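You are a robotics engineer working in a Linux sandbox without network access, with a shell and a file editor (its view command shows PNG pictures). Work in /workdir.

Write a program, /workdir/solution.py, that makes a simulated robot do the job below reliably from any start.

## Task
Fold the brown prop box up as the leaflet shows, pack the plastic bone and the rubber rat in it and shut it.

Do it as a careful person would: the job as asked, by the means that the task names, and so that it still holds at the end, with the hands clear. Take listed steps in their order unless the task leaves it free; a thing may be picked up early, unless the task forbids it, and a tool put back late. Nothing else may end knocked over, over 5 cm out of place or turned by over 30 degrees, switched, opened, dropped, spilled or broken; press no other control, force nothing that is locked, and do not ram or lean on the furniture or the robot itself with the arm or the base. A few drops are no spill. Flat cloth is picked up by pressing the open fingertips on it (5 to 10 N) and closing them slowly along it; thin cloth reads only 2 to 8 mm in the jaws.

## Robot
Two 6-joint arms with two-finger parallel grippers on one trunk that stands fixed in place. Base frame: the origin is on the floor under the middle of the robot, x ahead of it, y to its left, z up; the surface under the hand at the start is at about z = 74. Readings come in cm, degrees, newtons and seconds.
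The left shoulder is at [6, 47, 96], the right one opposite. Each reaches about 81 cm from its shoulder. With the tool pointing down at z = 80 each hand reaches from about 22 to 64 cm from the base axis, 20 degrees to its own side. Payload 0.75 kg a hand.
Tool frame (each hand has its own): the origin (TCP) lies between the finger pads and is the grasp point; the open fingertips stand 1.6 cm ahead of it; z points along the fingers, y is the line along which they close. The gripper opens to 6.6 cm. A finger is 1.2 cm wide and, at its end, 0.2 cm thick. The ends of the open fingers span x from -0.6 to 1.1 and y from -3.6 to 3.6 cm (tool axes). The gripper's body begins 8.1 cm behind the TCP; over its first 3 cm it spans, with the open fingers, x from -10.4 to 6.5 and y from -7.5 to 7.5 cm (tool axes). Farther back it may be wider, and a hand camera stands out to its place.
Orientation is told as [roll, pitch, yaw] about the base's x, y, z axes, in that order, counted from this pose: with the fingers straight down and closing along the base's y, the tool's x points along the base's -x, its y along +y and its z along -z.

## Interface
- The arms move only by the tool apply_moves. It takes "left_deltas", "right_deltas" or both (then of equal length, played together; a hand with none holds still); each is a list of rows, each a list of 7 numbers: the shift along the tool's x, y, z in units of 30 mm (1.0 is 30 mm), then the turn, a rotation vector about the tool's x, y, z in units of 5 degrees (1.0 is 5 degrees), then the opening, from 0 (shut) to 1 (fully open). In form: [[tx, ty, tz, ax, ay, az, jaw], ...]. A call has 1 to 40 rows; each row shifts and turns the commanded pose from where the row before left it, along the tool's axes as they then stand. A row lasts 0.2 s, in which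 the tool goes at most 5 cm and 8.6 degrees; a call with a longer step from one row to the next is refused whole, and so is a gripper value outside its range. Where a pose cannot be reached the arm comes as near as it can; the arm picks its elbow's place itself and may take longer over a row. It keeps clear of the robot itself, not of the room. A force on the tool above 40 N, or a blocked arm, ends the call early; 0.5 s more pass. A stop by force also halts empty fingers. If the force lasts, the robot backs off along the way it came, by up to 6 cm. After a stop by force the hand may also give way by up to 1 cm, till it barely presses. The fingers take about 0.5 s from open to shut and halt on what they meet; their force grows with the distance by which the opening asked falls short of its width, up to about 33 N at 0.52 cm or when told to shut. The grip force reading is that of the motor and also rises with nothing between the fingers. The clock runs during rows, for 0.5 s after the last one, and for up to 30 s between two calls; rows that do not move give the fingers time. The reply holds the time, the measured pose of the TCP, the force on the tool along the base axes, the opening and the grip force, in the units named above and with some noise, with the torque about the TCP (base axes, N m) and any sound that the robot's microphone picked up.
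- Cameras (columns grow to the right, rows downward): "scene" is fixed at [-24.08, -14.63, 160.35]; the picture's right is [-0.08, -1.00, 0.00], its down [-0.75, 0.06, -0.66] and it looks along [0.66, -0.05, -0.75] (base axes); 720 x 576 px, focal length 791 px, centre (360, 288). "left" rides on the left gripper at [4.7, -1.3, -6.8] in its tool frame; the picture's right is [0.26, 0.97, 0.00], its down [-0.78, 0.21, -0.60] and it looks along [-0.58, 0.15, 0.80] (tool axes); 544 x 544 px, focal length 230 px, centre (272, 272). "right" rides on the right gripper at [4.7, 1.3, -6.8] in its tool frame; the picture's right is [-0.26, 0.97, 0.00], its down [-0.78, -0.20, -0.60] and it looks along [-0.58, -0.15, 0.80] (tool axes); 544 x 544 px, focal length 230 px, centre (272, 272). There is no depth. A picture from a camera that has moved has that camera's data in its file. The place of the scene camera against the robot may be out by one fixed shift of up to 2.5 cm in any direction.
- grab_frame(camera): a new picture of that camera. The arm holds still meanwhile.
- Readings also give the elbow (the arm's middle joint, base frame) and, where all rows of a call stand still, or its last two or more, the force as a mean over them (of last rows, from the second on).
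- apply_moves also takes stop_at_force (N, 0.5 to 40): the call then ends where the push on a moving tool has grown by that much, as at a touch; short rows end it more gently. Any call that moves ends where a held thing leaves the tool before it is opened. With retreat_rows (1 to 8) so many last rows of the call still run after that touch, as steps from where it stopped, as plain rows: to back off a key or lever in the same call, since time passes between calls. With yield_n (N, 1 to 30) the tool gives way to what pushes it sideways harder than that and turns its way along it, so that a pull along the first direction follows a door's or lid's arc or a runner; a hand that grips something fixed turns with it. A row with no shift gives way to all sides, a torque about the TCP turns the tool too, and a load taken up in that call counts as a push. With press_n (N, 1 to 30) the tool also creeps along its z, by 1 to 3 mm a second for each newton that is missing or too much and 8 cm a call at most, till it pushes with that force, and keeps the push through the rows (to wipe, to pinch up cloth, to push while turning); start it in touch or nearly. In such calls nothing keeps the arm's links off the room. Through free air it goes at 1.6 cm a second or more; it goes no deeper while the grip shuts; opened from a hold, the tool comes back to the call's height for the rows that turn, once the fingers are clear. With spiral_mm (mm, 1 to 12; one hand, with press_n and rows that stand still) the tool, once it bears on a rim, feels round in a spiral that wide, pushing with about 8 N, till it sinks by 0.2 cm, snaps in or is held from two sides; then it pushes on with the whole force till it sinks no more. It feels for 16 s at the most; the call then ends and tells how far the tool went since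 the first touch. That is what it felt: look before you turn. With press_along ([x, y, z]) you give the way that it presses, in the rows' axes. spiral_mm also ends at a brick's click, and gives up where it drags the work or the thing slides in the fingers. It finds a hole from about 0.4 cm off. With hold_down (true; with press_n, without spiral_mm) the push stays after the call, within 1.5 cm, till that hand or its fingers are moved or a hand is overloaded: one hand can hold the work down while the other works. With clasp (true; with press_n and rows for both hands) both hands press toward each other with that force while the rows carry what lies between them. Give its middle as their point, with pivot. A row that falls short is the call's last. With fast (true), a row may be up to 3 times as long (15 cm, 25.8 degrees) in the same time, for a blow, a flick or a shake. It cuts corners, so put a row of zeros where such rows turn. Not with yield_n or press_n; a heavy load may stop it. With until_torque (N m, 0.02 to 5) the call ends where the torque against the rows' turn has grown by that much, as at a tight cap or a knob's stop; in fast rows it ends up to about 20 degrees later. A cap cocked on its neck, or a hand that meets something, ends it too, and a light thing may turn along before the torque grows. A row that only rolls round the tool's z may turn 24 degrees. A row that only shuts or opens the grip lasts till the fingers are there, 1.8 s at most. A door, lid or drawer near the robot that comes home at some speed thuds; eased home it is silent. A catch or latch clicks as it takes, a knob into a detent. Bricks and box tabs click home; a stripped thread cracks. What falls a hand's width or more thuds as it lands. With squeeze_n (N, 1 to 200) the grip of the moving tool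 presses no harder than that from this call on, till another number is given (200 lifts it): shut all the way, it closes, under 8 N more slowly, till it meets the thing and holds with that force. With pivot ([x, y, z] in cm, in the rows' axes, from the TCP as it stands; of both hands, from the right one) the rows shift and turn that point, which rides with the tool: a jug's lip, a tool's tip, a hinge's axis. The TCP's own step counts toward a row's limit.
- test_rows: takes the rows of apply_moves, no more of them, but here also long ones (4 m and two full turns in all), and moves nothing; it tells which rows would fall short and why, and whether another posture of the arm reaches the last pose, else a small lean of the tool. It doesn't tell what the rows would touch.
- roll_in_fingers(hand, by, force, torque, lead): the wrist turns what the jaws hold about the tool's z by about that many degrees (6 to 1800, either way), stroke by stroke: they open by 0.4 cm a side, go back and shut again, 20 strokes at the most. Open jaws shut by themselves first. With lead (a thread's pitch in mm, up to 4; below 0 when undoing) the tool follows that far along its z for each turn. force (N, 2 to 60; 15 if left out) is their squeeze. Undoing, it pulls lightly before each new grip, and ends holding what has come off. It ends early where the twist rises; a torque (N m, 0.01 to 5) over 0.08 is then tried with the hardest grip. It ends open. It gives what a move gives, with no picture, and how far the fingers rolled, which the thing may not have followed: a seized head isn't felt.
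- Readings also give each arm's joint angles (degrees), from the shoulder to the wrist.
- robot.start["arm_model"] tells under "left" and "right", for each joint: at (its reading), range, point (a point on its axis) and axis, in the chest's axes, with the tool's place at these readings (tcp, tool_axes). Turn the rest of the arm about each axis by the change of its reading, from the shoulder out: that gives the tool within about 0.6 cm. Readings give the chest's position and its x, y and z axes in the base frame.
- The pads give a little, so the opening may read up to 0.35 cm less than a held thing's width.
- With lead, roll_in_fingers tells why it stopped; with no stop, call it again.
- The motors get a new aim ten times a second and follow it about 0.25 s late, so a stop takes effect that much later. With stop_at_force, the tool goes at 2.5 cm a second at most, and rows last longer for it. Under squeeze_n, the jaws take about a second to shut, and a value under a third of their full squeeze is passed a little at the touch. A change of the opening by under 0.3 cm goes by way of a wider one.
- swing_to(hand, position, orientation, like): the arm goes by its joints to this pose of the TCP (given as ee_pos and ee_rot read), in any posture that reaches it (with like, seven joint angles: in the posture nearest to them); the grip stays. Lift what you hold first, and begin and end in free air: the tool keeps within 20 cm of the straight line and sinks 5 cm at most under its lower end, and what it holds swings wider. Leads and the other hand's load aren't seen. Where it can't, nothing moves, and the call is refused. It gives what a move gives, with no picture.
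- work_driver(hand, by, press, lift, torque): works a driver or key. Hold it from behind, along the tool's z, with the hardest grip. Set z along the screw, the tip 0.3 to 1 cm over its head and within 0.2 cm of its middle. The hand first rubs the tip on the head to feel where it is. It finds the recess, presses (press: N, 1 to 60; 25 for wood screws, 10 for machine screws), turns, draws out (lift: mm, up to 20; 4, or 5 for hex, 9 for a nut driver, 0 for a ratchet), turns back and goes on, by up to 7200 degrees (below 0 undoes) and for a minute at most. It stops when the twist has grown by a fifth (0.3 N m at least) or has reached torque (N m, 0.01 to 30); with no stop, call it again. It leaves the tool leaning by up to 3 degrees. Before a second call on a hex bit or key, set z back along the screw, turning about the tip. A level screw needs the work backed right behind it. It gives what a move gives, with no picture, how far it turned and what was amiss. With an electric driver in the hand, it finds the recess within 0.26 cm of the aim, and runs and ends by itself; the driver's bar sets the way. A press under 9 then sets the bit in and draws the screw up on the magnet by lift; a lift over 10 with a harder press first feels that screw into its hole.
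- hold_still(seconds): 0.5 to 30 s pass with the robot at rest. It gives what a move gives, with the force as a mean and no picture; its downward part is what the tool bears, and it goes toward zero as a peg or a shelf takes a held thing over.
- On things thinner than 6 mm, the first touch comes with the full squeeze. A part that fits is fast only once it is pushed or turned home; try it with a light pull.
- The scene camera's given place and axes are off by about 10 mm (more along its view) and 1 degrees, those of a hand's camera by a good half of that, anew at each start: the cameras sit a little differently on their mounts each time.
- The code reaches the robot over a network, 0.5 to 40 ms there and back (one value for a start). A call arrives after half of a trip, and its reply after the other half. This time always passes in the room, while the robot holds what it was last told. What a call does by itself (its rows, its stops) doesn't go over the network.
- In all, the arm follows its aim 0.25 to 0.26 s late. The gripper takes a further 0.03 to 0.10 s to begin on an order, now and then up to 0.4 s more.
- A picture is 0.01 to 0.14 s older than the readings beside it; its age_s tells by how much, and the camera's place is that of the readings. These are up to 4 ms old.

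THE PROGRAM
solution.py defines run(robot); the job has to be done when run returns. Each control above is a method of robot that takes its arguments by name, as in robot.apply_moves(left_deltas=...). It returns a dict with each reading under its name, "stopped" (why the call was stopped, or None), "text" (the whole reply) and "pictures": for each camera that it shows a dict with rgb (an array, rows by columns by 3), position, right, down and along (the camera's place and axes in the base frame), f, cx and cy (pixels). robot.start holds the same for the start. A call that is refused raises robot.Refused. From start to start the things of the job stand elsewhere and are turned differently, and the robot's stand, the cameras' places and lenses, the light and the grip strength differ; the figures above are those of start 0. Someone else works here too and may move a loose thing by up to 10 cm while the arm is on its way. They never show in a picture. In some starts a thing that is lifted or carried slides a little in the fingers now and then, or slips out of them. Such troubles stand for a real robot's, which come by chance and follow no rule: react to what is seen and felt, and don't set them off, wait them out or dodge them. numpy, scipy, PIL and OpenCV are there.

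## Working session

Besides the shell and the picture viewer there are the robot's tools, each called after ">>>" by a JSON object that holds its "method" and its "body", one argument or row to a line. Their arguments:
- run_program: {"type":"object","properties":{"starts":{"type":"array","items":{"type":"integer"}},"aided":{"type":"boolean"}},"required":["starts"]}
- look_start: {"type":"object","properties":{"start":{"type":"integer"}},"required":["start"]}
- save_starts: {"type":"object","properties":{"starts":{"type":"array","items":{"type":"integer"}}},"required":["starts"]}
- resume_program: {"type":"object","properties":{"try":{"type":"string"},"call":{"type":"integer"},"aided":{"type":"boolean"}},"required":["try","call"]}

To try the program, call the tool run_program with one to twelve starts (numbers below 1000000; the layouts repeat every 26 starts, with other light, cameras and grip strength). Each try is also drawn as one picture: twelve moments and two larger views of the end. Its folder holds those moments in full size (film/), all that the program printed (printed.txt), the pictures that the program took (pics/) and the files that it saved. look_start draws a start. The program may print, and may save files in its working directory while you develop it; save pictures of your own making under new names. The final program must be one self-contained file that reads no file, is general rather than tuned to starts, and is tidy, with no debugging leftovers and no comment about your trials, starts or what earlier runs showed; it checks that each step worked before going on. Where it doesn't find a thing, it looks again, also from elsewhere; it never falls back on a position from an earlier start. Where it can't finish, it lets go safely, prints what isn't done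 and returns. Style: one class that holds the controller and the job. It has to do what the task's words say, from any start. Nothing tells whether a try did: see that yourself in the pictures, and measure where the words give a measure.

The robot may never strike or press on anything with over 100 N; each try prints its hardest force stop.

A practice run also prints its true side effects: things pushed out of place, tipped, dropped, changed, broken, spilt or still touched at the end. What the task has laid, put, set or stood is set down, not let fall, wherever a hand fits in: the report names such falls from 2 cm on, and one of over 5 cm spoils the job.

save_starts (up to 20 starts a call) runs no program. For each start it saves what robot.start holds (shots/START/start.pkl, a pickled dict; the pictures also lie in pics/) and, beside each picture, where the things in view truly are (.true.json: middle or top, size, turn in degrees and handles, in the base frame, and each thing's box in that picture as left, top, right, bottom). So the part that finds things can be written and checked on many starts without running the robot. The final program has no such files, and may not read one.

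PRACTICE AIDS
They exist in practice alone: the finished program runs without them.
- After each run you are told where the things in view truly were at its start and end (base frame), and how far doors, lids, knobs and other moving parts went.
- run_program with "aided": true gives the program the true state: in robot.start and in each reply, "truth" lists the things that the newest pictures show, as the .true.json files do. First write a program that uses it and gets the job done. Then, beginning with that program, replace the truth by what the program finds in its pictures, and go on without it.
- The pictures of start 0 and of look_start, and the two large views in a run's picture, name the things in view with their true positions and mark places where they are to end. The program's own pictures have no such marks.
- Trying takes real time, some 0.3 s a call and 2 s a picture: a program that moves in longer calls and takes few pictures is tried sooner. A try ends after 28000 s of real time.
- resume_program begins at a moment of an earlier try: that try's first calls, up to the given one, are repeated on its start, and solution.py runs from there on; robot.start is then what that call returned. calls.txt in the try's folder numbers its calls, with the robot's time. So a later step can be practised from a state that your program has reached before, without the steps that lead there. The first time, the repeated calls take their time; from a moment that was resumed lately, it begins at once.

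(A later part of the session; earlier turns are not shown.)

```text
truly, at the end (base frame, cm): brown prop box middle [37.6, -28.6, 74.1], turned -147.0 degrees; plastic bone middle [38.1, 21.3, 75.2], turned -166.0 degrees; brown prop box inside top [37.7, -28.8, 74.3], turned -147.0 degrees; rubber rat middle [64.3, 22.2, 75.3], turned 94.0 degrees; brown prop box right back ear middle [36.4, -42.6, 76.5], turned to -0.3 degrees (shut 90.0, open 0.0); brown prop box right side middle [30.3, -33.4, 76.6], turned to 77.3 degrees (shut 90.0, open 0.0); brown prop box right lid wing middle [41.7, -52.3, 74.2], turned to 0.2 degrees (shut 90.0, open 0.0); brown prop box back wall middle [43.7, -37.9, 74.1], turned to 0.0 degrees (shut 90.0, open 0.0); brown prop box right front ear middle [24.1, -24.0, 76.5], turned to -0.3 degrees (shut 90.0, open 0.0); brown prop box lid middle [49.5, -46.8, 74.2], turned to -0.0 degrees (shut 90.0, open 0.0); brown prop box left back ear middle [51.2, -32.9, 76.4], turned to -0.0 degrees (shut 90.0, open 0.0); brown prop box left side middle [45.1, -23.6, 76.4], turned to 68.4 degrees (shut 90.0, open 0.0); brown prop box front wall middle [31.5, -19.3, 74.2], turned to 0.2 degrees (shut 90.0, open 0.0); brown prop box wall top middle [29.9, -17.0, 74.2], turned to -0.0 degrees (shut 90.0, open 0.0); brown prop box lid flap middle [55.1, -55.2, 74.2], turned to 0.0 degrees (shut 90.0, open 0.0); brown prop box left lid wing middle [57.7, -41.7, 74.2], turned to 0.3 degrees (shut 90.0, open 0.0)
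truly, parts that move: brown prop box inner wall turns from 90 (shut) to 0 (open) degrees: 0 at the start, 0 to 0 on the way, -0 at the end; brown prop box left front ear turns from 90 (shut) to 0 (open) degrees: -0 at the start, -0.1 to 0.4 on the way, -0.1 at the end; brown prop box wall top turns from 90 (shut) to 0 (open) degrees: -0 at the start, -0.1 to -0 on the way, -0 at the end; brown prop box front wall turns from 90 (shut) to 0 (open) degrees: -0 at the start, -0 to 0.7 on the way, 0.2 at the end; brown prop box right side turns from 90 (shut) to 0 (open) degrees: 0 at the start, 0 to 139 on the way, 77.3 at the end; brown prop box right front ear turns from 90 (shut) to 0 (open) degrees: -0 at the start, -7 to 0.3 on the way, -0.3 at the end; brown prop box right back ear turns from 90 (shut) to 0 (open) degrees: 0 at the start, -7.3 to 0.2 on the way, -0.3 at the end; brown prop box back wall turns from 90 (shut) to 0 (open) degrees: -0 at the start, -0 to 0.8 on the way, 0 at the end
0 s: finding the things
29 s: measuring the right hand
66 s: raising the right side
277 s: raising the left side
Setback in raising the left side: the left side does not stay up
488 s: raising the left side
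Setback in raising the left side: the left side does not stay up
584 s: raising the left side
Setback in raising the left side: the left side does not stay up
Not done: raising the left side; turning the left front ear in; turning the right front ear in; turning the left back ear in; turning the right back ear in; creasing the top of the front wall; locking the front wall; raising the left lid wing; raising the right lid wing; creasing the lid flap; raising the back wall; packing the rubber rat; packing the plastic bone; shutting the lid

start 47: the program ran to its end; ended at 1468 s after 609 calls; force stops 28, the hardest at 53 N; side effects: none; picture: runs/081_start47/film.png
truly, at the start (base frame, cm): brown prop box middle [45.7, -9.1, 74.1], turned 172.0 degrees; plastic bone middle [41.8, 19.8, 75.2], turned -161.0 degrees; brown prop box inside top [45.7, -9.3, 74.3], turned 172.0 degrees; rubber rat middle [60.6, 15.4, 75.3], turned 10.0 degrees; brown prop box right side middle [35.2, -7.7, 74.1], turned to 0.0 degrees (shut 90.0, open 0.0); brown prop box right back ear middle [33.7, -18.7, 74.1], turned to 0.0 degrees (shut 90.0, open 0.0); brown prop box back wall middle [44.2, -20.1, 74.1], turned to -0.0 degrees (shut 90.0, open 0.0); brown prop box right front ear middle [36.7, 3.5, 74.1], turned to -0.0 degrees (shut 90.0, open 0.0); brown prop box right lid wing middle [33.2, -29.7, 74.1], turned to 0.0 degrees (shut 90.0, open 0.0); brown prop box front wall middle [47.2, 1.9, 74.1], turned to -0.0 degrees (shut 90.0, open 0.0); brown prop box lid middle [42.8, -30.6, 74.1], turned to 0.0 degrees (shut 90.0, open 0.0); brown prop box wall top middle [47.5, 4.7, 74.1], turned to -0.0 degrees (shut 90.0, open 0.0); brown prop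 box left side middle [56.2, -10.5, 74.1], turned to 0.0 degrees (shut 90.0, open 0.0); brown prop box left back ear middle [54.7, -21.5, 74.1], turned to 0.0 degrees (shut 90.0, open 0.0); brown prop box inner wall middle [47.9, 7.4, 74.1], turned to 0.0 degrees (shut 90.0, open 0.0); brown prop box left lid wing middle [52.3, -32.2, 74.1], turned to 0.0 degrees (shut 90.0, open 0.0)
truly, at the end (base frame, cm): brown prop box middle [35.5, -7.9, 74.1], turned -173.0 degrees; plastic bone middle [38.0, -8.7, 75.5], turned -74.0 degrees; brown prop box inside top [35.5, -8.0, 74.3], turned -173.0 degrees; rubber rat middle [33.5, -9.1, 75.6], turned -72.0 degrees; brown prop box wall top middle [34.5, 0.4, 79.0], turned to 93.4 degrees (shut 90.0, open 0.0); brown prop box front wall middle [34.4, 0.8, 76.6], turned to 89.4 degrees (shut 90.0, open 0.0); brown prop box inner wall middle [34.5, 0.0, 76.6], turned to 85.8 degrees (shut 90.0, open 0.0); brown prop box lid flap middle [34.6, -0.4, 76.6], turned to 85.8 degrees (shut 90.0, open 0.0); brown prop box right back ear middle [31.1, -16.8, 76.6], turned to 89.4 degrees (shut 90.0, open 0.0); brown prop box back wall middle [36.5, -16.6, 76.6], turned to 87.5 degrees (shut 90.0, open 0.0); brown prop box left back ear middle [41.8, -15.5, 76.6], turned to 89.4 degrees (shut 90.0, open 0.0); brown prop box right side middle [27.4, -8.8, 76.6], turned to 89.6 degrees (shut 90.0, open 0.0); brown prop box right lid wing middle [28.2, -9.2, 77.0], turned to 99.3 degrees (shut 90.0, open 0.0); brown prop box lid middle [35.6, -8.6, 78.8], turned to 93.9 degrees (shut 90.0, open 0.0)
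truly, parts that move: brown prop box right side turns from 90 (shut) to 0 (open) degrees: 0 at the start, 0 to 141.6 on the way, 89.6 at the end; brown prop box right back ear turns from 90 (shut) to 0 (open) degrees: 0 at the start, -11.7 to 145 on the way, 89.4 at the end; brown prop box back wall turns from 90 (shut) to 0 (open) degrees: -0 at the start, -0.5 to 90.5 on the way, 87.5 at the end; brown prop box right front ear turns from 90 (shut) to 0 (open) degrees: -0 at the start, -11.4 to 142.8 on the way, 89.6 at the end; brown prop box right lid wing turns from 90 (shut) to 0 (open) degrees: 0 at the start, 0 to 167.8 on the way, 99.3 at the end; brown prop box front wall turns from 90 (shut) to 0 (open) degrees: -0 at the start, -0.2 to 90.6 on the way, 89.4 at the end; brown prop box lid turns from 90 (shut) to 0 (open) degrees: 0 at the start, -1 to 93.9 on the way, 93.9 at the end; brown prop box wall top turns from 90 (shut) to 0 (open) degrees: -0 at the start, -0.1 to 107 on the way, 93.4 at the end
0 s: finding the things
32 s: measuring the right hand
71 s: raising the right side
205 s: raising the left side
333 s: turning the left front ear in
386 s: turning the right front ear in
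436 s: turning the left back ear in
487 s: turning the right back ear in
539 s: creasing the top of the front wall
633 s: locking the front wall
813 s: raising the left lid wing
922 s: raising the right lid wing
1187 s: creasing the lid flap
1269 s: raising the back wall
1309 s: packing the rubber rat
1338 s: packing the plastic bone
1365 s: shutting the lid

start 28: the program ran to its end; ended at 1414 s after 596 calls; force stops 28, the hardest at 51 N; side effects: none; picture: runs/081_start28/film.png
truly, at the start (base frame, cm): brown prop box middle [48.1, -6.6, 74.1], turned 177.0 degrees; plastic bone middle [30.3, 10.6, 75.2], turned -90.0 degrees; brown prop box inside top [48.1, -6.8, 74.3], turned 177.0 degrees; rubber rat middle [62.1, 10.2, 75.3], turned -44.0 degrees; brown prop box right back ear middle [37.0, -17.2, 74.1], turned to 0.0 degrees (shut 90.0, open 0.0); brown prop box right side middle [37.5, -6.2, 74.1], turned to 0.0 degrees (shut 90.0, open 0.0); brown prop box right lid wing middle [37.5, -28.2, 74.1], turned to 0.0 degrees (shut 90.0, open 0.0); brown prop box right front ear middle [38.0, 5.1, 74.1], turned to -0.0 degrees (shut 90.0, open 0.0); brown prop box back wall middle [47.6, -17.8, 74.1], turned to -0.0 degrees (shut 90.0, open 0.0); brown prop box lid middle [47.1, -28.3, 74.1], turned to 0.0 degrees (shut 90.0, open 0.0); brown prop box inner wall middle [48.8, 10.0, 74.1], turned to 0.0 degrees (shut 90.0, open 0.0); brown prop box wall top middle [48.7, 7.3, 74.1], turned to -0.0 degrees (shut 90.0, open 0.0); brown prop box front wall middle [48.6, 4.5, 74.1], turned to -0.0 degrees (shut 90.0, open 0.0); brown prop box left back ear middle [58.2, -18.2, 74.1], turned to 0.0 degrees (shut 90.0, open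 0.0); brown prop box lid flap middle [46.6, -38.5, 74.1], turned to 0.0 degrees (shut 90.0, open 0.0); brown prop box left side middle [58.7, -7.1, 74.1], turned to 0.0 degrees (shut 90.0, open 0.0)
truly, at the end (base frame, cm): brown prop box middle [35.8, -8.8, 74.1], turned -176.0 degrees; plastic bone middle [45.5, 11.5, 75.2], turned -61.0 degrees; brown prop box inside top [35.8, -8.9, 74.3], turned -176.0 degrees; rubber rat middle [60.2, 15.8, 75.3], turned -22.0 degrees; brown prop box lid flap middle [37.9, -35.4, 86.7], turned to 71.3 degrees (shut 90.0, open 0.0); brown prop box right lid wing middle [29.9, -28.6, 82.4], turned to 99.6 degrees (shut 90.0, open 0.0); brown prop box lid middle [37.4, -28.7, 80.6], turned to -0.2 degrees (shut 90.0, open 0.0); brown prop box left lid wing middle [44.8, -27.4, 82.5], turned to 95.4 degrees (shut 90.0, open 0.0); brown prop box wall top middle [35.1, -0.4, 79.0], turned to 94.1 degrees (shut 90.0, open 0.0); brown prop box right back ear middle [31.0, -17.6, 76.6], turned to 88.5 degrees (shut 90.0, open 0.0); brown prop box back wall middle [36.6, -19.5, 75.4], turned to 30.0 degrees (shut 90.0, open 0.0); brown prop box front wall middle [35.1, -0.1, 76.6], turned to 89.4 degrees (shut 90.0, open 0.0); brown prop box inner wall middle [35.2, -0.8, 76.6], turned to 85.1 degrees (shut 90.0, open 0.0); brown prop box left back ear middle [41.9, -16.9, 76.6], turned to 85.1 degrees (shut 90.0, open 0.0); brown prop box right side middle [27.6, -9.4, 76.6], turned to 89.7 degrees (shut 90.0, open 0.0)
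truly, parts that move: brown prop box right back ear turns from 90 (shut) to 0 (open) degrees: 0 at the start, -25.9 to 149.5 on the way, 88.5 at the end; brown prop box right side turns from 90 (shut) to 0 (open) degrees: 0 at the start, 0 to 147.1 on the way, 89.7 at the end; brown prop box right lid wing turns from 90 (shut) to 0 (open) degrees: 0 at the start, 0 to 167.7 on the way, 99.6 at the end; brown prop box right front ear turns from 90 (shut) to 0 (open) degrees: -0 at the start, -25.5 to 140.2 on the way, 89.6 at the end; brown prop box back wall turns from 90 (shut) to 0 (open) degrees: -0 at the start, -0.4 to 72.9 on the way, 30 at the end; brown prop box lid turns from 90 (shut) to 0 (open) degrees: 0 at the start, -0.4 to 9.6 on the way, -0.2 at the end; brown prop box inner wall turns from 90 (shut) to 0 (open) degrees: 0 at the start, 0 to 109.4 on the way, 85.1 at the end; brown prop box wall top turns from 90 (shut) to 0 (open) degrees: -0 at the start, -1.1 to 105.1 on the way, 94.1 at the end
0 s: finding the things
29 s: measuring the right hand
66 s: raising the right side
290 s: raising the left side
435 s: turning the left front ear in
489 s: turning the right front ear in
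543 s: turning the left back ear in
593 s: turning the right back ear in
645 s: creasing the top of the front wall
730 s: locking the front wall
872 s: raising the left lid wing
1008 s: raising the right lid wing
Setback in raising the right lid wing: the right lid wing does not stay up
1167 s: raising the right lid wing
1254 s: creasing the lid flap
1329 s: raising the back wall
1386 s: packing the rubber rat
Setback in packing the rubber rat: the left hand cannot reach its work
1401 s: packing the rubber rat
Setback in packing the rubber rat: the left hand cannot reach its work
1409 s: packing the rubber rat
Setback in packing the rubber rat: the left hand cannot reach its work
Not done: packing the rubber rat; packing the plastic bone; shutting the lid

start 27: the program ran to its end; ended at 1332 s after 556 calls; force stops 4, the hardest at 40 N; side effects: none; picture: runs/081_start27/film.png
truly, at the start (base frame, cm): brown prop box middle [38.3, -3.8, 74.1], turned 178.0 degrees; plastic bone middle [53.4, 24.5, 75.2], turned -149.0 degrees; brown prop box inside top [38.3, -4.0, 74.3], turned 178.0 degrees; rubber rat middle [65.6, 14.7, 75.3], turned 86.0 degrees; brown prop box inner wall middle [38.7, 12.9, 74.1], turned to 0.0 degrees (shut 90.0, open 0.0); brown prop box wall top middle [38.6, 10.1, 74.1], turned to -0.0 degrees (shut 90.0, open 0.0); brown prop box back wall middle [38.0, -14.9, 74.1], turned to -0.0 degrees (shut 90.0, open 0.0); brown prop box right back ear middle [27.4, -14.6, 74.1], turned to 0.0 degrees (shut 90.0, open 0.0); brown prop box front wall middle [38.6, 7.3, 74.1], turned to -0.0 degrees (shut 90.0, open 0.0); brown prop box right side middle [27.7, -3.5, 74.1], turned to 0.0 degrees (shut 90.0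, open 0.0); brown prop box right front ear middle [28.0, 7.7, 74.1], turned to -0.0 degrees (shut 90.0, open 0.0); brown prop box left front ear middle [49.2, 7.2, 74.1], turned to -0.0 degrees (shut 90.0, open 0.0); brown prop box lid middle [37.7, -25.5, 74.1], turned to 0.0 degrees (shut 90.0, open 0.0); brown prop box left back ear middle [48.6, -15.1, 74.1], turned to 0.0 degrees (shut 90.0, open 0.0); brown prop box right lid wing middle [28.1, -25.6, 74.1], turned to 0.0 degrees (shut 90.0, open 0.0); brown prop box left side middle [48.9, -4.1, 74.1], turned to 0.0 degrees (shut 90.0, open 0.0)
truly, at the end (base frame, cm): brown prop box middle [35.7, -7.1, 74.1], turned -171.0 degrees; plastic bone middle [33.6, -8.6, 75.5], turned 99.0 degrees; brown prop box inside top [35.7, -7.3, 74.3], turned -171.0 degrees; rubber rat middle [38.7, -8.6, 75.6], turned 104.0 degrees; brown prop box wall top middle [34.3, 1.2, 79.0], turned to 94.4 degrees (shut 90.0, open 0.0); brown prop box front wall middle [34.3, 1.5, 76.6], turned to 89.4 degrees (shut 90.0, open 0.0); brown prop box inner wall middle [34.4, 0.8, 76.6], turned to 84.7 degrees (shut 90.0, open 0.0); brown prop box lid flap middle [34.4, 0.3, 76.4], turned to 85.0 degrees (shut 90.0, open 0.0); brown prop box right back ear middle [31.7, -16.2, 76.6], turned to 89.4 degrees (shut 90.0, open 0.0); brown prop box back wall middle [37.1, -15.7, 76.6], turned to 87.6 degrees (shut 90.0, open 0.0); brown prop box left back ear middle [42.4, -14.4, 76.6], turned to 89.4 degrees (shut 90.0, open 0.0); brown prop box right side middle [27.6, -8.4, 76.6], turned to 90.0 degrees (shut 90.0, open 0.0); brown prop box lid middle [35.8, -7.8, 78.7], turned to 94.7 degrees (shut 90.0, open 0.0); brown prop box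 right lid wing middle [28.5, -8.7, 76.8], turned to 99.4 degrees (shut 90.0, open 0.0)
truly, parts that move: brown prop box inner wall turns from 90 (shut) to 0 (open) degrees: 0 at the start, 0 to 109.3 on the way, 84.7 at the end; brown prop box wall top turns from 90 (shut) to 0 (open) degrees: -0 at the start, -0.2 to 106.4 on the way, 94.4 at the end; brown prop box back wall turns from 90 (shut) to 0 (open) degrees: -0 at the start, -1.6 to 90.5 on the way, 87.6 at the end; brown prop box right back ear turns from 90 (shut) to 0 (open) degrees: 0 at the start, -6.3 to 148.9 on the way, 89.4 at the end; brown prop box front wall turns from 90 (shut) to 0 (open) degrees: -0 at the start, -0.2 to 90.9 on the way, 89.4 at the end; brown prop box right side turns from 90 (shut) to 0 (open) degrees: 0 at the start, 0 to 145.4 on the way, 90 at the end; brown prop box right front ear turns from 90 (shut) to 0 (open) degrees: -0 at the start, -20.8 to 141.3 on the way, 89.6 at the end; brown prop box left front ear turns from 90 (shut) to 0 (open) degrees: -0 at the start, -7.3 to 138.9 on the way, 89.6 at the end
0 s: finding the things
29 s: measuring the right hand
65 s: raising the right side
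210 s: raising the left side
335 s: turning the left front ear in
390 s: turning the right front ear in
462 s: turning the left back ear in
515 s: turning the right back ear in
572 s: creasing the top of the front wall
711 s: locking the front wall
825 s: raising the left lid wing
936 s: raising the right lid wing
1048 s: creasing the lid flap
1104 s: raising the back wall
1142 s: packing the rubber rat
1221 s: packing the plastic bone
1249 s: shutting the lid

start 37: the program ran to its end; ended at 1742 s after 837 calls; force stops 7, the hardest at 40 N; side effects: none; picture: runs/081_start37/film.png
truly, at the start (base frame, cm): brown prop box middle [36.3, -2.7, 74.1], turned 178.0 degrees; plastic bone middle [42.9, 26.3, 75.2], turned 34.0 degrees; brown prop box inside top [36.3, -2.8, 74.3], turned 178.0 degrees; rubber rat middle [66.2, 15.7, 75.3], turned 39.0 degrees; brown prop box back wall middle [35.8, -13.8, 74.1], turned to -0.0 degrees (shut 90.0, open 0.0); brown prop box right side middle [25.7, -2.2, 74.1], turned to 0.0 degrees (shut 90.0, open 0.0); brown prop box left side middle [46.9, -3.1, 74.1], turned to 0.0 degrees (shut 90.0, open 0.0); brown prop box right back ear middle [25.3, -13.3, 74.1], turned to 0.0 degrees (shut 90.0, open 0.0); brown prop box inner wall middle [37.0, 14.0, 74.1], turned to 0.0 degrees (shut 90.0, open 0.0); brown prop box left back ear middle [46.4, -14.2, 74.1], turned to 0.0 degrees (shut 90.0, open 0.0); brown prop box front wall middle [36.8, 8.4, 74.1], turned to -0.0 degrees (shut 90.0, open 0.0); brown prop box wall top middle [36.9, 11.2, 74.1], turned to -0.0 degrees (shut 90.0, open 0.0); brown prop box right front ear middle [26.2, 9.0, 74.1], turned to -0.0 degrees (shut 90.0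, open 0.0); brown prop box lid middle [35.4, -24.4, 74.1], turned to 0.0 degrees (shut 90.0, open 0.0); brown prop box left front ear middle [47.4, 8.1, 74.1], turned to -0.0 degrees (shut 90.0, open 0.0); brown prop box right lid wing middle [25.8, -24.3, 74.1], turned to 0.0 degrees (shut 90.0, open 0.0)
truly, at the end (base frame, cm): brown prop box middle [40.2, -10.6, 74.2], turned -179.0 degrees; plastic bone middle [42.9, -12.5, 75.5], turned -78.0 degrees; brown prop box inside top [40.2, -10.8, 74.3], turned -179.0 degrees; rubber rat middle [37.3, -11.8, 75.6], turned -70.0 degrees; brown prop box right back ear middle [35.0, -19.0, 76.6], turned to 89.4 degrees (shut 90.0, open 0.0); brown prop box back wall middle [40.4, -19.4, 76.6], turned to 87.6 degrees (shut 90.0, open 0.0); brown prop box wall top middle [40.1, -2.2, 79.0], turned to 95.0 degrees (shut 90.0, open 0.0); brown prop box left back ear middle [45.8, -18.8, 76.6], turned to 89.4 degrees (shut 90.0, open 0.0); brown prop box front wall middle [40.1, -1.9, 76.6], turned to 89.4 degrees (shut 90.0, open 0.0); brown prop box inner wall middle [40.1, -2.6, 76.6], turned to 84.2 degrees (shut 90.0, open 0.0); brown prop box lid flap middle [40.1, -3.1, 76.4], turned to 85.2 degrees (shut 90.0, open 0.0); brown prop box right lid wing middle [32.9, -11.2, 76.9], turned to 99.6 degrees (shut 90.0, open 0.0); brown prop box lid middle [40.2, -11.3, 78.7], turned to 94.5 degrees (shut 90.0, open 0.0); brown prop box right side middle [32.1, -10.7, 76.6], turned to 89.9 degrees (shut 90.0, open 0.0)
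truly, parts that move: brown prop box back wall turns from 90 (shut) to 0 (open) degrees: -0 at the start, -0.6 to 90.5 on the way, 87.6 at the end; brown prop box right side turns from 90 (shut) to 0 (open) degrees: 0 at the start, 0 to 145.4 on the way, 89.9 at the end; brown prop box left side turns from 90 (shut) to 0 (open) degrees: 0 at the start, 0 to 140.9 on the way, 89.8 at the end; brown prop box right back ear turns from 90 (shut) to 0 (open) degrees: 0 at the start, -21.2 to 144.3 on the way, 89.4 at the end; brown prop box inner wall turns from 90 (shut) to 0 (open) degrees: 0 at the start, 0 to 100.7 on the way, 84.2 at the end; brown prop box left back ear turns from 90 (shut) to 0 (open) degrees: 0 at the start, -10.2 to 143.5 on the way, 89.4 at the end; brown prop box front wall turns from 90 (shut) to 0 (open) degrees: -0 at the start, -0.2 to 90.5 on the way, 89.4 at the end; brown prop box wall top turns from 90 (shut) to 0 (open) degrees: -0 at the start, -0.1 to 112.4 on the way, 95 at the end
0 s: finding the things
29 s: measuring the right hand
66 s: raising the right side
210 s: raising the left side
357 s: turning the left front ear in
422 s: turning the right front ear in
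475 s: turning the left back ear in
549 s: turning the right back ear in
606 s: creasing the top of the front wall
724 s: locking the front wall
844 s: raising the left lid wing
980 s: raising the right lid wing
1083 s: creasing the lid flap
1186 s: raising the back wall
1224 s: packing the rubber rat
1270 s: packing the plastic bone
1639 s: shutting the lid

start 42: the program ran to its end; ended at 1312 s after 528 calls; force stops 4, the hardest at 40 N; side effects: none; picture: runs/081_start42/film.png
truly, at the start (base frame, cm): brown prop box middle [39.0, -0.9, 74.1], turned -176.0 degrees; plastic bone middle [54.9, 22.8, 75.2], turned 74.0 degrees; brown prop box inside top [39.0, -1.1, 74.3], turned -176.0 degrees; rubber rat middle [67.6, 25.3, 75.3], turned 7.0 degrees; brown prop box right side middle [28.4, -1.7, 74.1], turned to -0.0 degrees (shut 90.0, open 0.0); brown prop box right back ear middle [29.3, -12.7, 74.1], turned to 0.0 degrees (shut 90.0, open 0.0); brown prop box back wall middle [39.8, -12.0, 74.1], turned to -0.0 degrees (shut 90.0, open 0.0); brown prop box right front ear middle [27.6, 9.5, 74.1], turned to -0.0 degrees (shut 90.0, open 0.0); brown prop box inner wall middle [37.7, 15.7, 74.1], turned to 0.0 degrees (shut 90.0, open 0.0); brown prop box right lid wing middle [31.1, -23.6, 74.1], turned to 0.0 degrees (shut 90.0, open 0.0); brown prop box wall top middle [37.9, 13.0, 74.1], turned to -0.0 degrees (shut 90.0, open 0.0); brown prop box lid middle [40.7, -22.5, 74.1], turned to 0.0 degrees (shut 90.0, open 0.0); brown prop box front wall middle [38.1, 10.2, 74.1], turned to -0.0 degrees (shut 90.0, open 0.0); brown prop box left front ear middle [48.7, 11.1, 74.1], turned to -0.0 degrees (shut 90.0, open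 0.0); brown prop box left side middle [49.6, -0.1, 74.1], turned to 0.0 degrees (shut 90.0, open 0.0); brown prop box left back ear middle [50.4, -11.1, 74.1], turned to 0.0 degrees (shut 90.0, open 0.0)
truly, at the end (base frame, cm): brown prop box middle [39.9, -6.8, 74.2], turned -174.0 degrees; plastic bone middle [37.5, -8.2, 75.5], turned -74.0 degrees; brown prop box inside top [39.9, -7.0, 74.3], turned -174.0 degrees; rubber rat middle [44.1, -7.3, 75.6], turned -80.0 degrees; brown prop box wall top middle [39.0, 1.5, 79.0], turned to 95.0 degrees (shut 90.0, open 0.0); brown prop box front wall middle [39.0, 1.8, 76.6], turned to 89.4 degrees (shut 90.0, open 0.0); brown prop box inner wall middle [39.1, 1.1, 76.6], turned to 84.2 degrees (shut 90.0, open 0.0); brown prop box lid flap middle [39.1, 0.7, 76.4], turned to 85.0 degrees (shut 90.0, open 0.0); brown prop box right back ear middle [35.4, -15.6, 76.6], turned to 89.4 degrees (shut 90.0, open 0.0); brown prop box back wall middle [40.8, -15.5, 76.6], turned to 87.6 degrees (shut 90.0, open 0.0); brown prop box right side middle [31.8, -7.6, 76.6], turned to 89.8 degrees (shut 90.0, open 0.0); brown prop box right lid wing middle [32.5, -8.0, 76.8], turned to 98.0 degrees (shut 90.0, open 0.0); brown prop box left back ear middle [46.1, -14.5, 76.6], turned to 89.4 degrees (shut 90.0, open 0.0); brown prop box lid middle [40.0, -7.5, 78.7], turned to 94.7 degrees (shut 90.0, open 0.0)
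truly, parts that move: brown prop box right side turns from 90 (shut) to 0 (open) degrees: -0 at the start, -0 to 144.7 on the way, 89.8 at the end; brown prop box right back ear turns from 90 (shut) to 0 (open) degrees: 0 at the start, -19.5 to 142.6 on the way, 89.4 at the end; brown prop box back wall turns from 90 (shut) to 0 (open) degrees: -0 at the start, -0.4 to 90.5 on the way, 87.6 at the end; brown prop box right front ear turns from 90 (shut) to 0 (open) degrees: -0 at the start, -19.1 to 143.8 on the way, 89.6 at the end; brown prop box inner wall turns from 90 (shut) to 0 (open) degrees: 0 at the start, 0 to 106.5 on the way, 84.2 at the end; brown prop box right lid wing turns from 90 (shut) to 0 (open) degrees: 0 at the start, 0 to 165.8 on the way, 98 at the end; brown prop box wall top turns from 90 (shut) to 0 (open) degrees: -0 at the start, -0.1 to 110.4 on the way, 95 at the end; brown prop box lid turns from 90 (shut) to 0 (open) degrees: 0 at the start, -0.9 to 94.7 on the way, 94.7 at the end
0 s: finding the things
30 s: measuring the right hand
69 s: raising the right side
Setback in raising the right side: the right hand cannot reach its work
106 s: raising the right side
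218 s: raising the left side
381 s: turning the left front ear in
457 s: turning the right front ear in
512 s: turning the left back ear in
565 s: turning the right back ear in
618 s: creasing the top of the front wall
739 s: locking the front wall
859 s: raising the left lid wing
965 s: raising the right lid wing
1052 s: creasing the lid flap
1133 s: raising the back wall
1172 s: packing the rubber rat
1200 s: packing the plastic bone
1230 s: shutting the lid

start 26: the program ran to its end; ended at 1576 s after 654 calls; force stops 0; side effects: none; picture: runs/081_start26/film.png
truly, at the start (base frame, cm): brown prop box middle [36.4, -23.6, 74.1], turned 136.0 degrees; plastic bone middle [29.9, 1.7, 75.2], turned 1.0 degrees; brown prop box inside top [36.3, -23.8, 74.3], turned 136.0 degrees; rubber rat middle [51.1, -3.4, 75.3], turned 125.0 degrees; leaflet middle [61.3, -42.4, 87.3], turned -144.0 degrees; brown prop box left side middle [44.1, -31.0, 74.1], turned to 0.0 degrees (shut 90.0, open 0.0); brown prop box left back ear middle [36.4, -39.0, 74.1], turned to 0.0 degrees (shut 90.0, open 0.0); brown prop box right front ear middle [36.7, -8.2, 74.1], turned to -0.0 degrees (shut 90.0, open 0.0); brown prop box left front ear middle [51.9, -22.9, 74.1], turned to -0.0 degrees (shut 90.0, open 0.0); brown prop box back wall middle [28.7, -31.6, 74.1], turned to -0.0 degrees (shut 90.0, open 0.0); brown prop box left lid wing middle [28.0, -46.2, 74.1], turned to 0.0 degrees (shut 90.0, open 0.0); brown prop box inner wall middle [48.0, -11.7, 74.1], turned to 0.0 degrees (shut 90.0, open 0.0); brown prop box wall top middle [46.1, -13.7, 74.1], turned to -0.0 degrees (shut 90.0, open 0.0); brown prop box front wall middle [44.2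, -15.7, 74.1], turned to -0.0 degrees (shut 90.0, open 0.0); brown prop box right side middle [28.8, -16.3, 74.1], turned to 0.0 degrees (shut 90.0, open 0.0); brown prop box lid middle [21.3, -39.3, 74.1], turned to 0.0 degrees (shut 90.0, open 0.0)
truly, at the end (base frame, cm): brown prop box middle [35.8, -14.5, 74.1], turned 169.0 degrees; plastic bone middle [33.5, -14.6, 75.5], turned -110.0 degrees; brown prop box inside top [35.8, -14.7, 74.3], turned 169.0 degrees; rubber rat middle [38.1, -16.4, 75.6], turned 73.0 degrees; brown prop box back wall middle [34.1, -23.1, 76.6], turned to 87.6 degrees (shut 90.0, open 0.0); brown prop box right back ear middle [28.8, -21.6, 76.6], turned to 89.4 degrees (shut 90.0, open 0.0); brown prop box left back ear middle [39.4, -23.7, 76.6], turned to 89.4 degrees (shut 90.0, open 0.0); leaflet middle [61.4, -42.5, 87.3], turned -144.0 degrees; brown prop box lid middle [35.7, -15.2, 78.8], turned to 94.2 degrees (shut 90.0, open 0.0); brown prop box right lid wing middle [28.4, -13.5, 76.9], turned to 98.9 degrees (shut 90.0, open 0.0); brown prop box left lid wing middle [43.0, -16.4, 76.9], turned to 96.7 degrees (shut 90.0, open 0.0); brown prop box right side middle [27.8, -12.9, 76.6], turned to 89.8 degrees (shut 90.0, open 0.0); brown prop box left side middle [43.8, -16.1, 76.6], turned to 89.8 degrees (shut 90.0, open 0.0); brown prop box wall top middle [37.4, -6.3, 79.0], turned to 94.8 degrees (shut 90.0, open 0.0); brown prop box front wall middle [37.5, -6.0, 76.6], turned to 89.5 degrees (shut 90.0, open 0.0); brown prop box inner wall middle [37.4, -6.7, 76.6], turned to 84.3 degrees (shut 90.0, open 0.0)
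truly, parts that move: brown prop box left side turns from 90 (shut) to 0 (open) degrees: 0 at the start, 0 to 139.4 on the way, 89.8 at the end; brown prop box left back ear turns from 90 (shut) to 0 (open) degrees: 0 at the start, -7 to 145.3 on the way, 89.4 at the end; brown prop box right front ear turns from 90 (shut) to 0 (open) degrees: -0 at the start, -12.5 to 147.7 on the way, 89.6 at the end; brown prop box left front ear turns from 90 (shut) to 0 (open) degrees: -0 at the start, -6.7 to 141.4 on the way, 89.6 at the end; brown prop box back wall turns from 90 (shut) to 0 (open) degrees: -0 at the start, -0.8 to 90.5 on the way, 87.6 at the end; brown prop box left lid wing turns from 90 (shut) to 0 (open) degrees: 0 at the start, 0 to 163.2 on the way, 96.7 at the end; brown prop box inner wall turns from 90 (shut) to 0 (open) degrees: 0 at the start, -2.4 to 108.8 on the way, 84.3 at the end; brown prop box wall top turns from 90 (shut) to 0 (open) degrees: -0 at the start, -0.1 to 115.8 on the way, 94.8 at the end
0 s: finding the things
29 s: measuring the right hand
76 s: raising the right side
238 s: raising the left side
454 s: turning the left front ear in
507 s: turning the right front ear in
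558 s: turning the left back ear in
629 s: turning the right back ear in
700 s: creasing the top of the front wall
868 s: locking the front wall
1031 s: raising the left lid wing
1196 s: raising the right lid wing
1296 s: creasing the lid flap
1374 s: raising the back wall
1437 s: packing the rubber rat
1465 s: packing the plastic bone
1494 s: shutting the lid

start 31: the program ran to its end; ended at 1315 s after 553 calls; force stops 2, the hardest at 40 N; side effects: none; picture: runs/081_start31/film.png
truly, at the start (base frame, cm): brown prop box middle [38.4, -9.1, 74.1], turned 166.0 degrees; plastic bone middle [41.1, 16.5, 75.2], turned 2.0 degrees; brown prop box inside top [38.3, -9.2, 74.3], turned 166.0 degrees; rubber rat middle [59.1, 7.3, 75.3], turned 78.0 degrees; brown prop box inner wall middle [42.4, 7.1, 74.1], turned to 0.0 degrees (shut 90.0, open 0.0); brown prop box wall top middle [41.7, 4.5, 74.1], turned to -0.0 degrees (shut 90.0, open 0.0); brown prop box right front ear middle [30.8, 4.4, 74.1], turned to -0.0 degrees (shut 90.0, open 0.0); brown prop box front wall middle [41.0, 1.7, 74.1], turned to -0.0 degrees (shut 90.0, open 0.0); brown prop box left front ear middle [51.3, -0.7, 74.1], turned to -0.0 degrees (shut 90.0, open 0.0); brown prop box back wall middle [35.7, -19.9, 74.1], turned to -0.0 degrees (shut 90.0, open 0.0); brown prop box right back ear middle [25.4, -17.3, 74.1], turned to 0.0 degrees (shut 90.0, open 0.0); brown prop box right side middle [28.0, -6.5, 74.1], turned to 0.0 degrees (shut 90.0, open 0.0); brown prop box lid middle [33.1, -30.1, 74.1], turned to 0.0 degrees (shut 90.0, open 0.0); brown prop box right lid wing middle [23.7, -28.1, 74.1], turned to 0.0 degrees (shut 90.0, open 0.0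); brown prop box left back ear middle [46.0, -22.3, 74.1], turned to 0.0 degrees (shut 90.0, open 0.0); brown prop box left side middle [48.7, -11.6, 74.1], turned to 0.0 degrees (shut 90.0, open 0.0)
truly, at the end (base frame, cm): brown prop box middle [38.3, -6.8, 74.1], turned -178.0 degrees; plastic bone middle [35.7, -8.2, 75.5], turned -88.0 degrees; brown prop box inside top [38.3, -7.0, 74.3], turned -178.0 degrees; rubber rat middle [40.9, -9.1, 75.6], turned 99.0 degrees; brown prop box wall top middle [38.0, 1.5, 79.0], turned to 94.4 degrees (shut 90.0, open 0.0); brown prop box front wall middle [38.0, 1.8, 76.6], turned to 89.4 degrees (shut 90.0, open 0.0); brown prop box inner wall middle [38.0, 1.1, 76.6], turned to 84.8 degrees (shut 90.0, open 0.0); brown prop box lid flap middle [38.1, 0.7, 76.4], turned to 85.0 degrees (shut 90.0, open 0.0); brown prop box right back ear middle [33.2, -15.4, 76.6], turned to 89.4 degrees (shut 90.0, open 0.0); brown prop box back wall middle [38.7, -15.6, 76.6], turned to 87.6 degrees (shut 90.0, open 0.0); brown prop box left back ear middle [44.1, -15.0, 76.6], turned to 89.4 degrees (shut 90.0, open 0.0); brown prop box right side middle [30.2, -7.2, 76.6], turned to 89.7 degrees (shut 90.0, open 0.0); brown prop box right lid wing middle [31.0, -7.6, 76.8], turned to 99.8 degrees (shut 90.0, open 0.0); brown prop box lid middle [38.4, -7.6, 78.7], turned to 94.7 degrees (shut 90.0, open 0.0)
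truly, parts that move: brown prop box inner wall turns from 90 (shut) to 0 (open) degrees: 0 at the start, -1.4 to 109.1 on the way, 84.8 at the end; brown prop box wall top turns from 90 (shut) to 0 (open) degrees: -0 at the start, -0.1 to 108.9 on the way, 94.4 at the end; brown prop box right front ear turns from 90 (shut) to 0 (open) degrees: -0 at the start, -13.8 to 145.5 on the way, 89.6 at the end; brown prop box front wall turns from 90 (shut) to 0 (open) degrees: -0 at the start, -0.1 to 90.5 on the way, 89.4 at the end; brown prop box left front ear turns from 90 (shut) to 0 (open) degrees: -0 at the start, -7.8 to 135.8 on the way, 89.6 at the end; brown prop box back wall turns from 90 (shut) to 0 (open) degrees: -0 at the start, -0.4 to 90.5 on the way, 87.6 at the end; brown prop box right back ear turns from 90 (shut) to 0 (open) degrees: 0 at the start, -14 to 147 on the way, 89.4 at the end; brown prop box right side turns from 90 (shut) to 0 (open) degrees: 0 at the start, 0 to 142.7 on the way, 89.7 at the end
0 s: finding the things
28 s: measuring the right hand
68 s: raising the right side
179 s: raising the left side
301 s: turning the left front ear in
372 s: turning the right front ear in
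426 s: turning the left back ear in
502 s: turning the right back ear in
557 s: creasing the top of the front wall
651 s: locking the front wall
813 s: raising the left lid wing
924 s: raising the right lid wing
1011 s: creasing the lid flap
1088 s: raising the back wall
1128 s: packing the rubber rat
1208 s: packing the plastic bone
1233 s: shutting the lid

start 33: the program ran to its end; ended at 1328 s after 544 calls; force stops 3, the hardest at 40 N; side effects: none; picture: runs/081_start33/film.png
truly, at the start (base frame, cm): brown prop box middle [49.1, -19.3, 74.1], turned 168.0 degrees; plastic bone middle [43.5, 10.1, 75.2], turned 59.0 degrees; brown prop box inside top [49.1, -19.5, 74.3], turned 168.0 degrees; rubber rat middle [57.7, 8.7, 75.3], turned 136.0 degrees; brown prop box right side middle [38.7, -17.1, 74.1], turned to 0.0 degrees (shut 90.0, open 0.0); brown prop box right back ear middle [36.5, -28.0, 74.1], turned to 0.0 degrees (shut 90.0, open 0.0); brown prop box back wall middle [46.8, -30.2, 74.1], turned to -0.0 degrees (shut 90.0, open 0.0); brown prop box right front ear middle [41.0, -6.1, 74.1], turned to -0.0 degrees (shut 90.0, open 0.0); brown prop box right lid wing middle [35.2, -38.9, 74.1], turned to 0.0 degrees (shut 90.0, open 0.0); brown prop box front wall middle [51.4, -8.4, 74.1], turned to -0.0 degrees (shut 90.0, open 0.0); brown prop box lid middle [44.6, -40.6, 74.1], turned to 0.0 degrees (shut 90.0, open 0.0); brown prop box wall top middle [52.0, -5.7, 74.1], turned to -0.0 degrees (shut 90.0, open 0.0); brown prop box left side middle [59.5, -21.5, 74.1], turned to 0.0 degrees (shut 90.0, open 0.0); brown prop box left back ear middle [57.2, -32.3, 74.1], turned to 0.0 degrees (shut 90.0,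 open 0.0); brown prop box inner wall middle [52.5, -3.0, 74.1], turned to 0.0 degrees (shut 90.0, open 0.0); brown prop box left front ear middle [61.8, -10.5, 74.1], turned to -0.0 degrees (shut 90.0, open 0.0)
truly, at the end (base frame, cm): brown prop box middle [40.0, -9.1, 74.1], turned -172.0 degrees; plastic bone middle [37.7, -10.4, 75.5], turned -84.0 degrees; brown prop box inside top [40.0, -9.2, 74.3], turned -172.0 degrees; rubber rat middle [42.6, -11.0, 75.6], turned 107.0 degrees; brown prop box right back ear middle [35.8, -18.0, 76.6], turned to 89.4 degrees (shut 90.0, open 0.0); brown prop box wall top middle [38.9, -0.8, 79.0], turned to 94.1 degrees (shut 90.0, open 0.0); brown prop box back wall middle [41.2, -17.7, 76.6], turned to 87.6 degrees (shut 90.0, open 0.0); brown prop box front wall middle [38.9, -0.4, 76.6], turned to 89.4 degrees (shut 90.0, open 0.0); brown prop box inner wall middle [39.0, -1.2, 76.6], turned to 85.0 degrees (shut 90.0, open 0.0); brown prop box lid flap middle [39.0, -1.6, 76.4], turned to 85.1 degrees (shut 90.0, open 0.0); brown prop box left back ear middle [46.5, -16.6, 76.6], turned to 89.4 degrees (shut 90.0, open 0.0); brown prop box right lid wing middle [32.8, -10.5, 76.8], turned to 100.2 degrees (shut 90.0, open 0.0); brown prop box right side middle [31.9, -10.1, 76.6], turned to 89.8 degrees (shut 90.0, open 0.0); brown prop box lid middle [40.1, -9.7, 78.7], turned to 94.6 degrees (shut 90.0, open 0.0)
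truly, parts that move: brown prop box right side turns from 90 (shut) to 0 (open) degrees: 0 at the start, 0 to 144.4 on the way, 89.8 at the end; brown prop box right back ear turns from 90 (shut) to 0 (open) degrees: 0 at the start, -18.6 to 144.6 on the way, 89.4 at the end; brown prop box back wall turns from 90 (shut) to 0 (open) degrees: -0 at the start, -0.4 to 90.5 on the way, 87.6 at the end; brown prop box right front ear turns from 90 (shut) to 0 (open) degrees: -0 at the start, -18.3 to 139.4 on the way, 89.6 at the end; brown prop box right lid wing turns from 90 (shut) to 0 (open) degrees: 0 at the start, 0 to 169.8 on the way, 100.2 at the end; brown prop box front wall turns from 90 (shut) to 0 (open) degrees: -0 at the start, -0.6 to 89.9 on the way, 89.4 at the end; brown prop box lid turns from 90 (shut) to 0 (open) degrees: 0 at the start, -1.2 to 94.6 on the way, 94.6 at the end; brown prop box wall top turns from 90 (shut) to 0 (open) degrees: -0 at the start, -0.1 to 113.2 on the way, 94.1 at the end
0 s: finding the things
32 s: measuring the right hand
73 s: raising the right side
193 s: raising the left side
317 s: turning the left front ear in
376 s: turning the right front ear in
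429 s: turning the left back ear in
481 s: turning the right back ear in
536 s: creasing the top of the front wall
632 s: locking the front wall
801 s: raising the left lid wing
913 s: raising the right lid wing
1003 s: creasing the lid flap
1093 s: raising the back wall
1133 s: packing the rubber rat
1193 s: packing the plastic bone
1220 s: shutting the lid

start 46: the program ran to its end; ended at 1467 s after 607 calls; force stops 8, the hardest at 43 N; side effects: none; picture: runs/081_start46/film.png
truly, at the start (base frame, cm): brown prop box middle [31.7, -6.1, 74.1], turned -163.0 degrees; plastic bone middle [56.8, 11.1, 75.2], turned 16.0 degrees; brown prop box inside top [31.7, -6.3, 74.3], turned -163.0 degrees; rubber rat middle [52.3, 21.8, 75.3], turned 20.0 degrees; brown prop box back wall middle [35.0, -16.8, 74.1], turned to -0.0 degrees (shut 90.0, open 0.0); brown prop box left back ear middle [45.1, -13.6, 74.1], turned to 0.0 degrees (shut 90.0, open 0.0); brown prop box right back ear middle [24.8, -19.9, 74.1], turned to 0.0 degrees (shut 90.0, open 0.0); brown prop box left side middle [41.8, -3.0, 74.1], turned to 0.0 degrees (shut 90.0, open 0.0); brown prop box right side middle [21.6, -9.3, 74.1], turned to 0.0 degrees (shut 90.0, open 0.0); brown prop box lid middle [38.1, -26.9, 74.1], turned to 0.0 degrees (shut 90.0, open 0.0); brown prop box inner wall middle [26.8, 9.8, 74.1], turned to 0.0 degrees (shut 90.0, open 0.0); brown prop box front wall middle [28.4, 4.5, 74.1], turned to -0.0 degrees (shut 90.0, open 0.0); brown prop box wall top middle [27.6, 7.1, 74.1], turned to -0.0 degrees (shut 90.0, open 0.0); brown prop box left front ear middle [38.5, 7.7, 74.1], turned to -0.0 degrees (shut 90.0, open 0.0); brown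 prop box left lid wing middle [47.4, -24.4, 74.1], turned to 0.0 degrees (shut 90.0, open 0.0); brown prop box right lid wing middle [29.0, -30.0, 74.1], turned to 0.0 degrees (shut 90.0, open 0.0)
truly, at the end (base frame, cm): brown prop box middle [40.0, -6.8, 74.1], turned -170.0 degrees; plastic bone middle [37.7, -8.4, 75.5], turned -71.0 degrees; brown prop box inside top [40.0, -7.0, 74.3], turned -170.0 degrees; rubber rat middle [43.4, -7.5, 75.6], turned -75.0 degrees; brown prop box wall top middle [38.6, 1.5, 79.0], turned to 93.4 degrees (shut 90.0, open 0.0); brown prop box front wall middle [38.6, 1.8, 76.6], turned to 89.4 degrees (shut 90.0, open 0.0); brown prop box inner wall middle [38.7, 1.1, 76.6], turned to 85.7 degrees (shut 90.0, open 0.0); brown prop box lid flap middle [38.8, 0.6, 76.4], turned to 85.5 degrees (shut 90.0, open 0.0); brown prop box right back ear middle [36.1, -15.9, 76.6], turned to 89.5 degrees (shut 90.0, open 0.0); brown prop box back wall middle [41.5, -15.4, 76.6], turned to 88.1 degrees (shut 90.0, open 0.0); brown prop box right side middle [32.0, -8.1, 76.6], turned to 89.6 degrees (shut 90.0, open 0.0); brown prop box right lid wing middle [32.8, -8.4, 76.8], turned to 99.9 degrees (shut 90.0, open 0.0); brown prop box lid middle [40.1, -7.4, 78.7], turned to 94.3 degrees (shut 90.0, open 0.0); brown prop box left back ear middle [46.7, -14.1, 76.6], turned to 89.5 degrees (shut 90.0, open 0.0); spider head middle [52.9, -73.5, 77.9], turned -90.0 degrees
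truly, parts that move: brown prop box back wall turns from 90 (shut) to 0 (open) degrees: -0 at the start, -0.4 to 90.5 on the way, 88.1 at the end; brown prop box left back ear turns from 90 (shut) to 0 (open) degrees: 0 at the start, -6.4 to 142.4 on the way, 89.5 at the end; brown prop box right back ear turns from 90 (shut) to 0 (open) degrees: 0 at the start, -26.3 to 145.2 on the way, 89.5 at the end; brown prop box left side turns from 90 (shut) to 0 (open) degrees: 0 at the start, 0 to 138.8 on the way, 89.6 at the end; brown prop box right side turns from 90 (shut) to 0 (open) degrees: 0 at the start, 0 to 147.2 on the way, 89.6 at the end; brown prop box lid turns from 90 (shut) to 0 (open) degrees: 0 at the start, -1.1 to 94.3 on the way, 94.3 at the end; brown prop box inner wall turns from 90 (shut) to 0 (open) degrees: 0 at the start, 0 to 108.9 on the way, 85.7 at the end; brown prop box front wall turns from 90 (shut) to 0 (open) degrees: -0 at the start, -0.2 to 90.6 on the way, 89.4 at the end
0 s: finding the things
29 s: measuring the right hand
69 s: raising the right side
226 s: raising the left side
398 s: turning the left front ear in
453 s: turning the right front ear in
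523 s: turning the left back ear in
575 s: turning the right back ear in
631 s: creasing the top of the front wall
726 s: locking the front wall
871 s: raising the left lid wing
1089 s: raising the right lid wing
1200 s: creasing the lid flap
1289 s: raising the back wall
1327 s: packing the rubber rat
1359 s: packing the plastic bone
1384 s: shutting the lid
```

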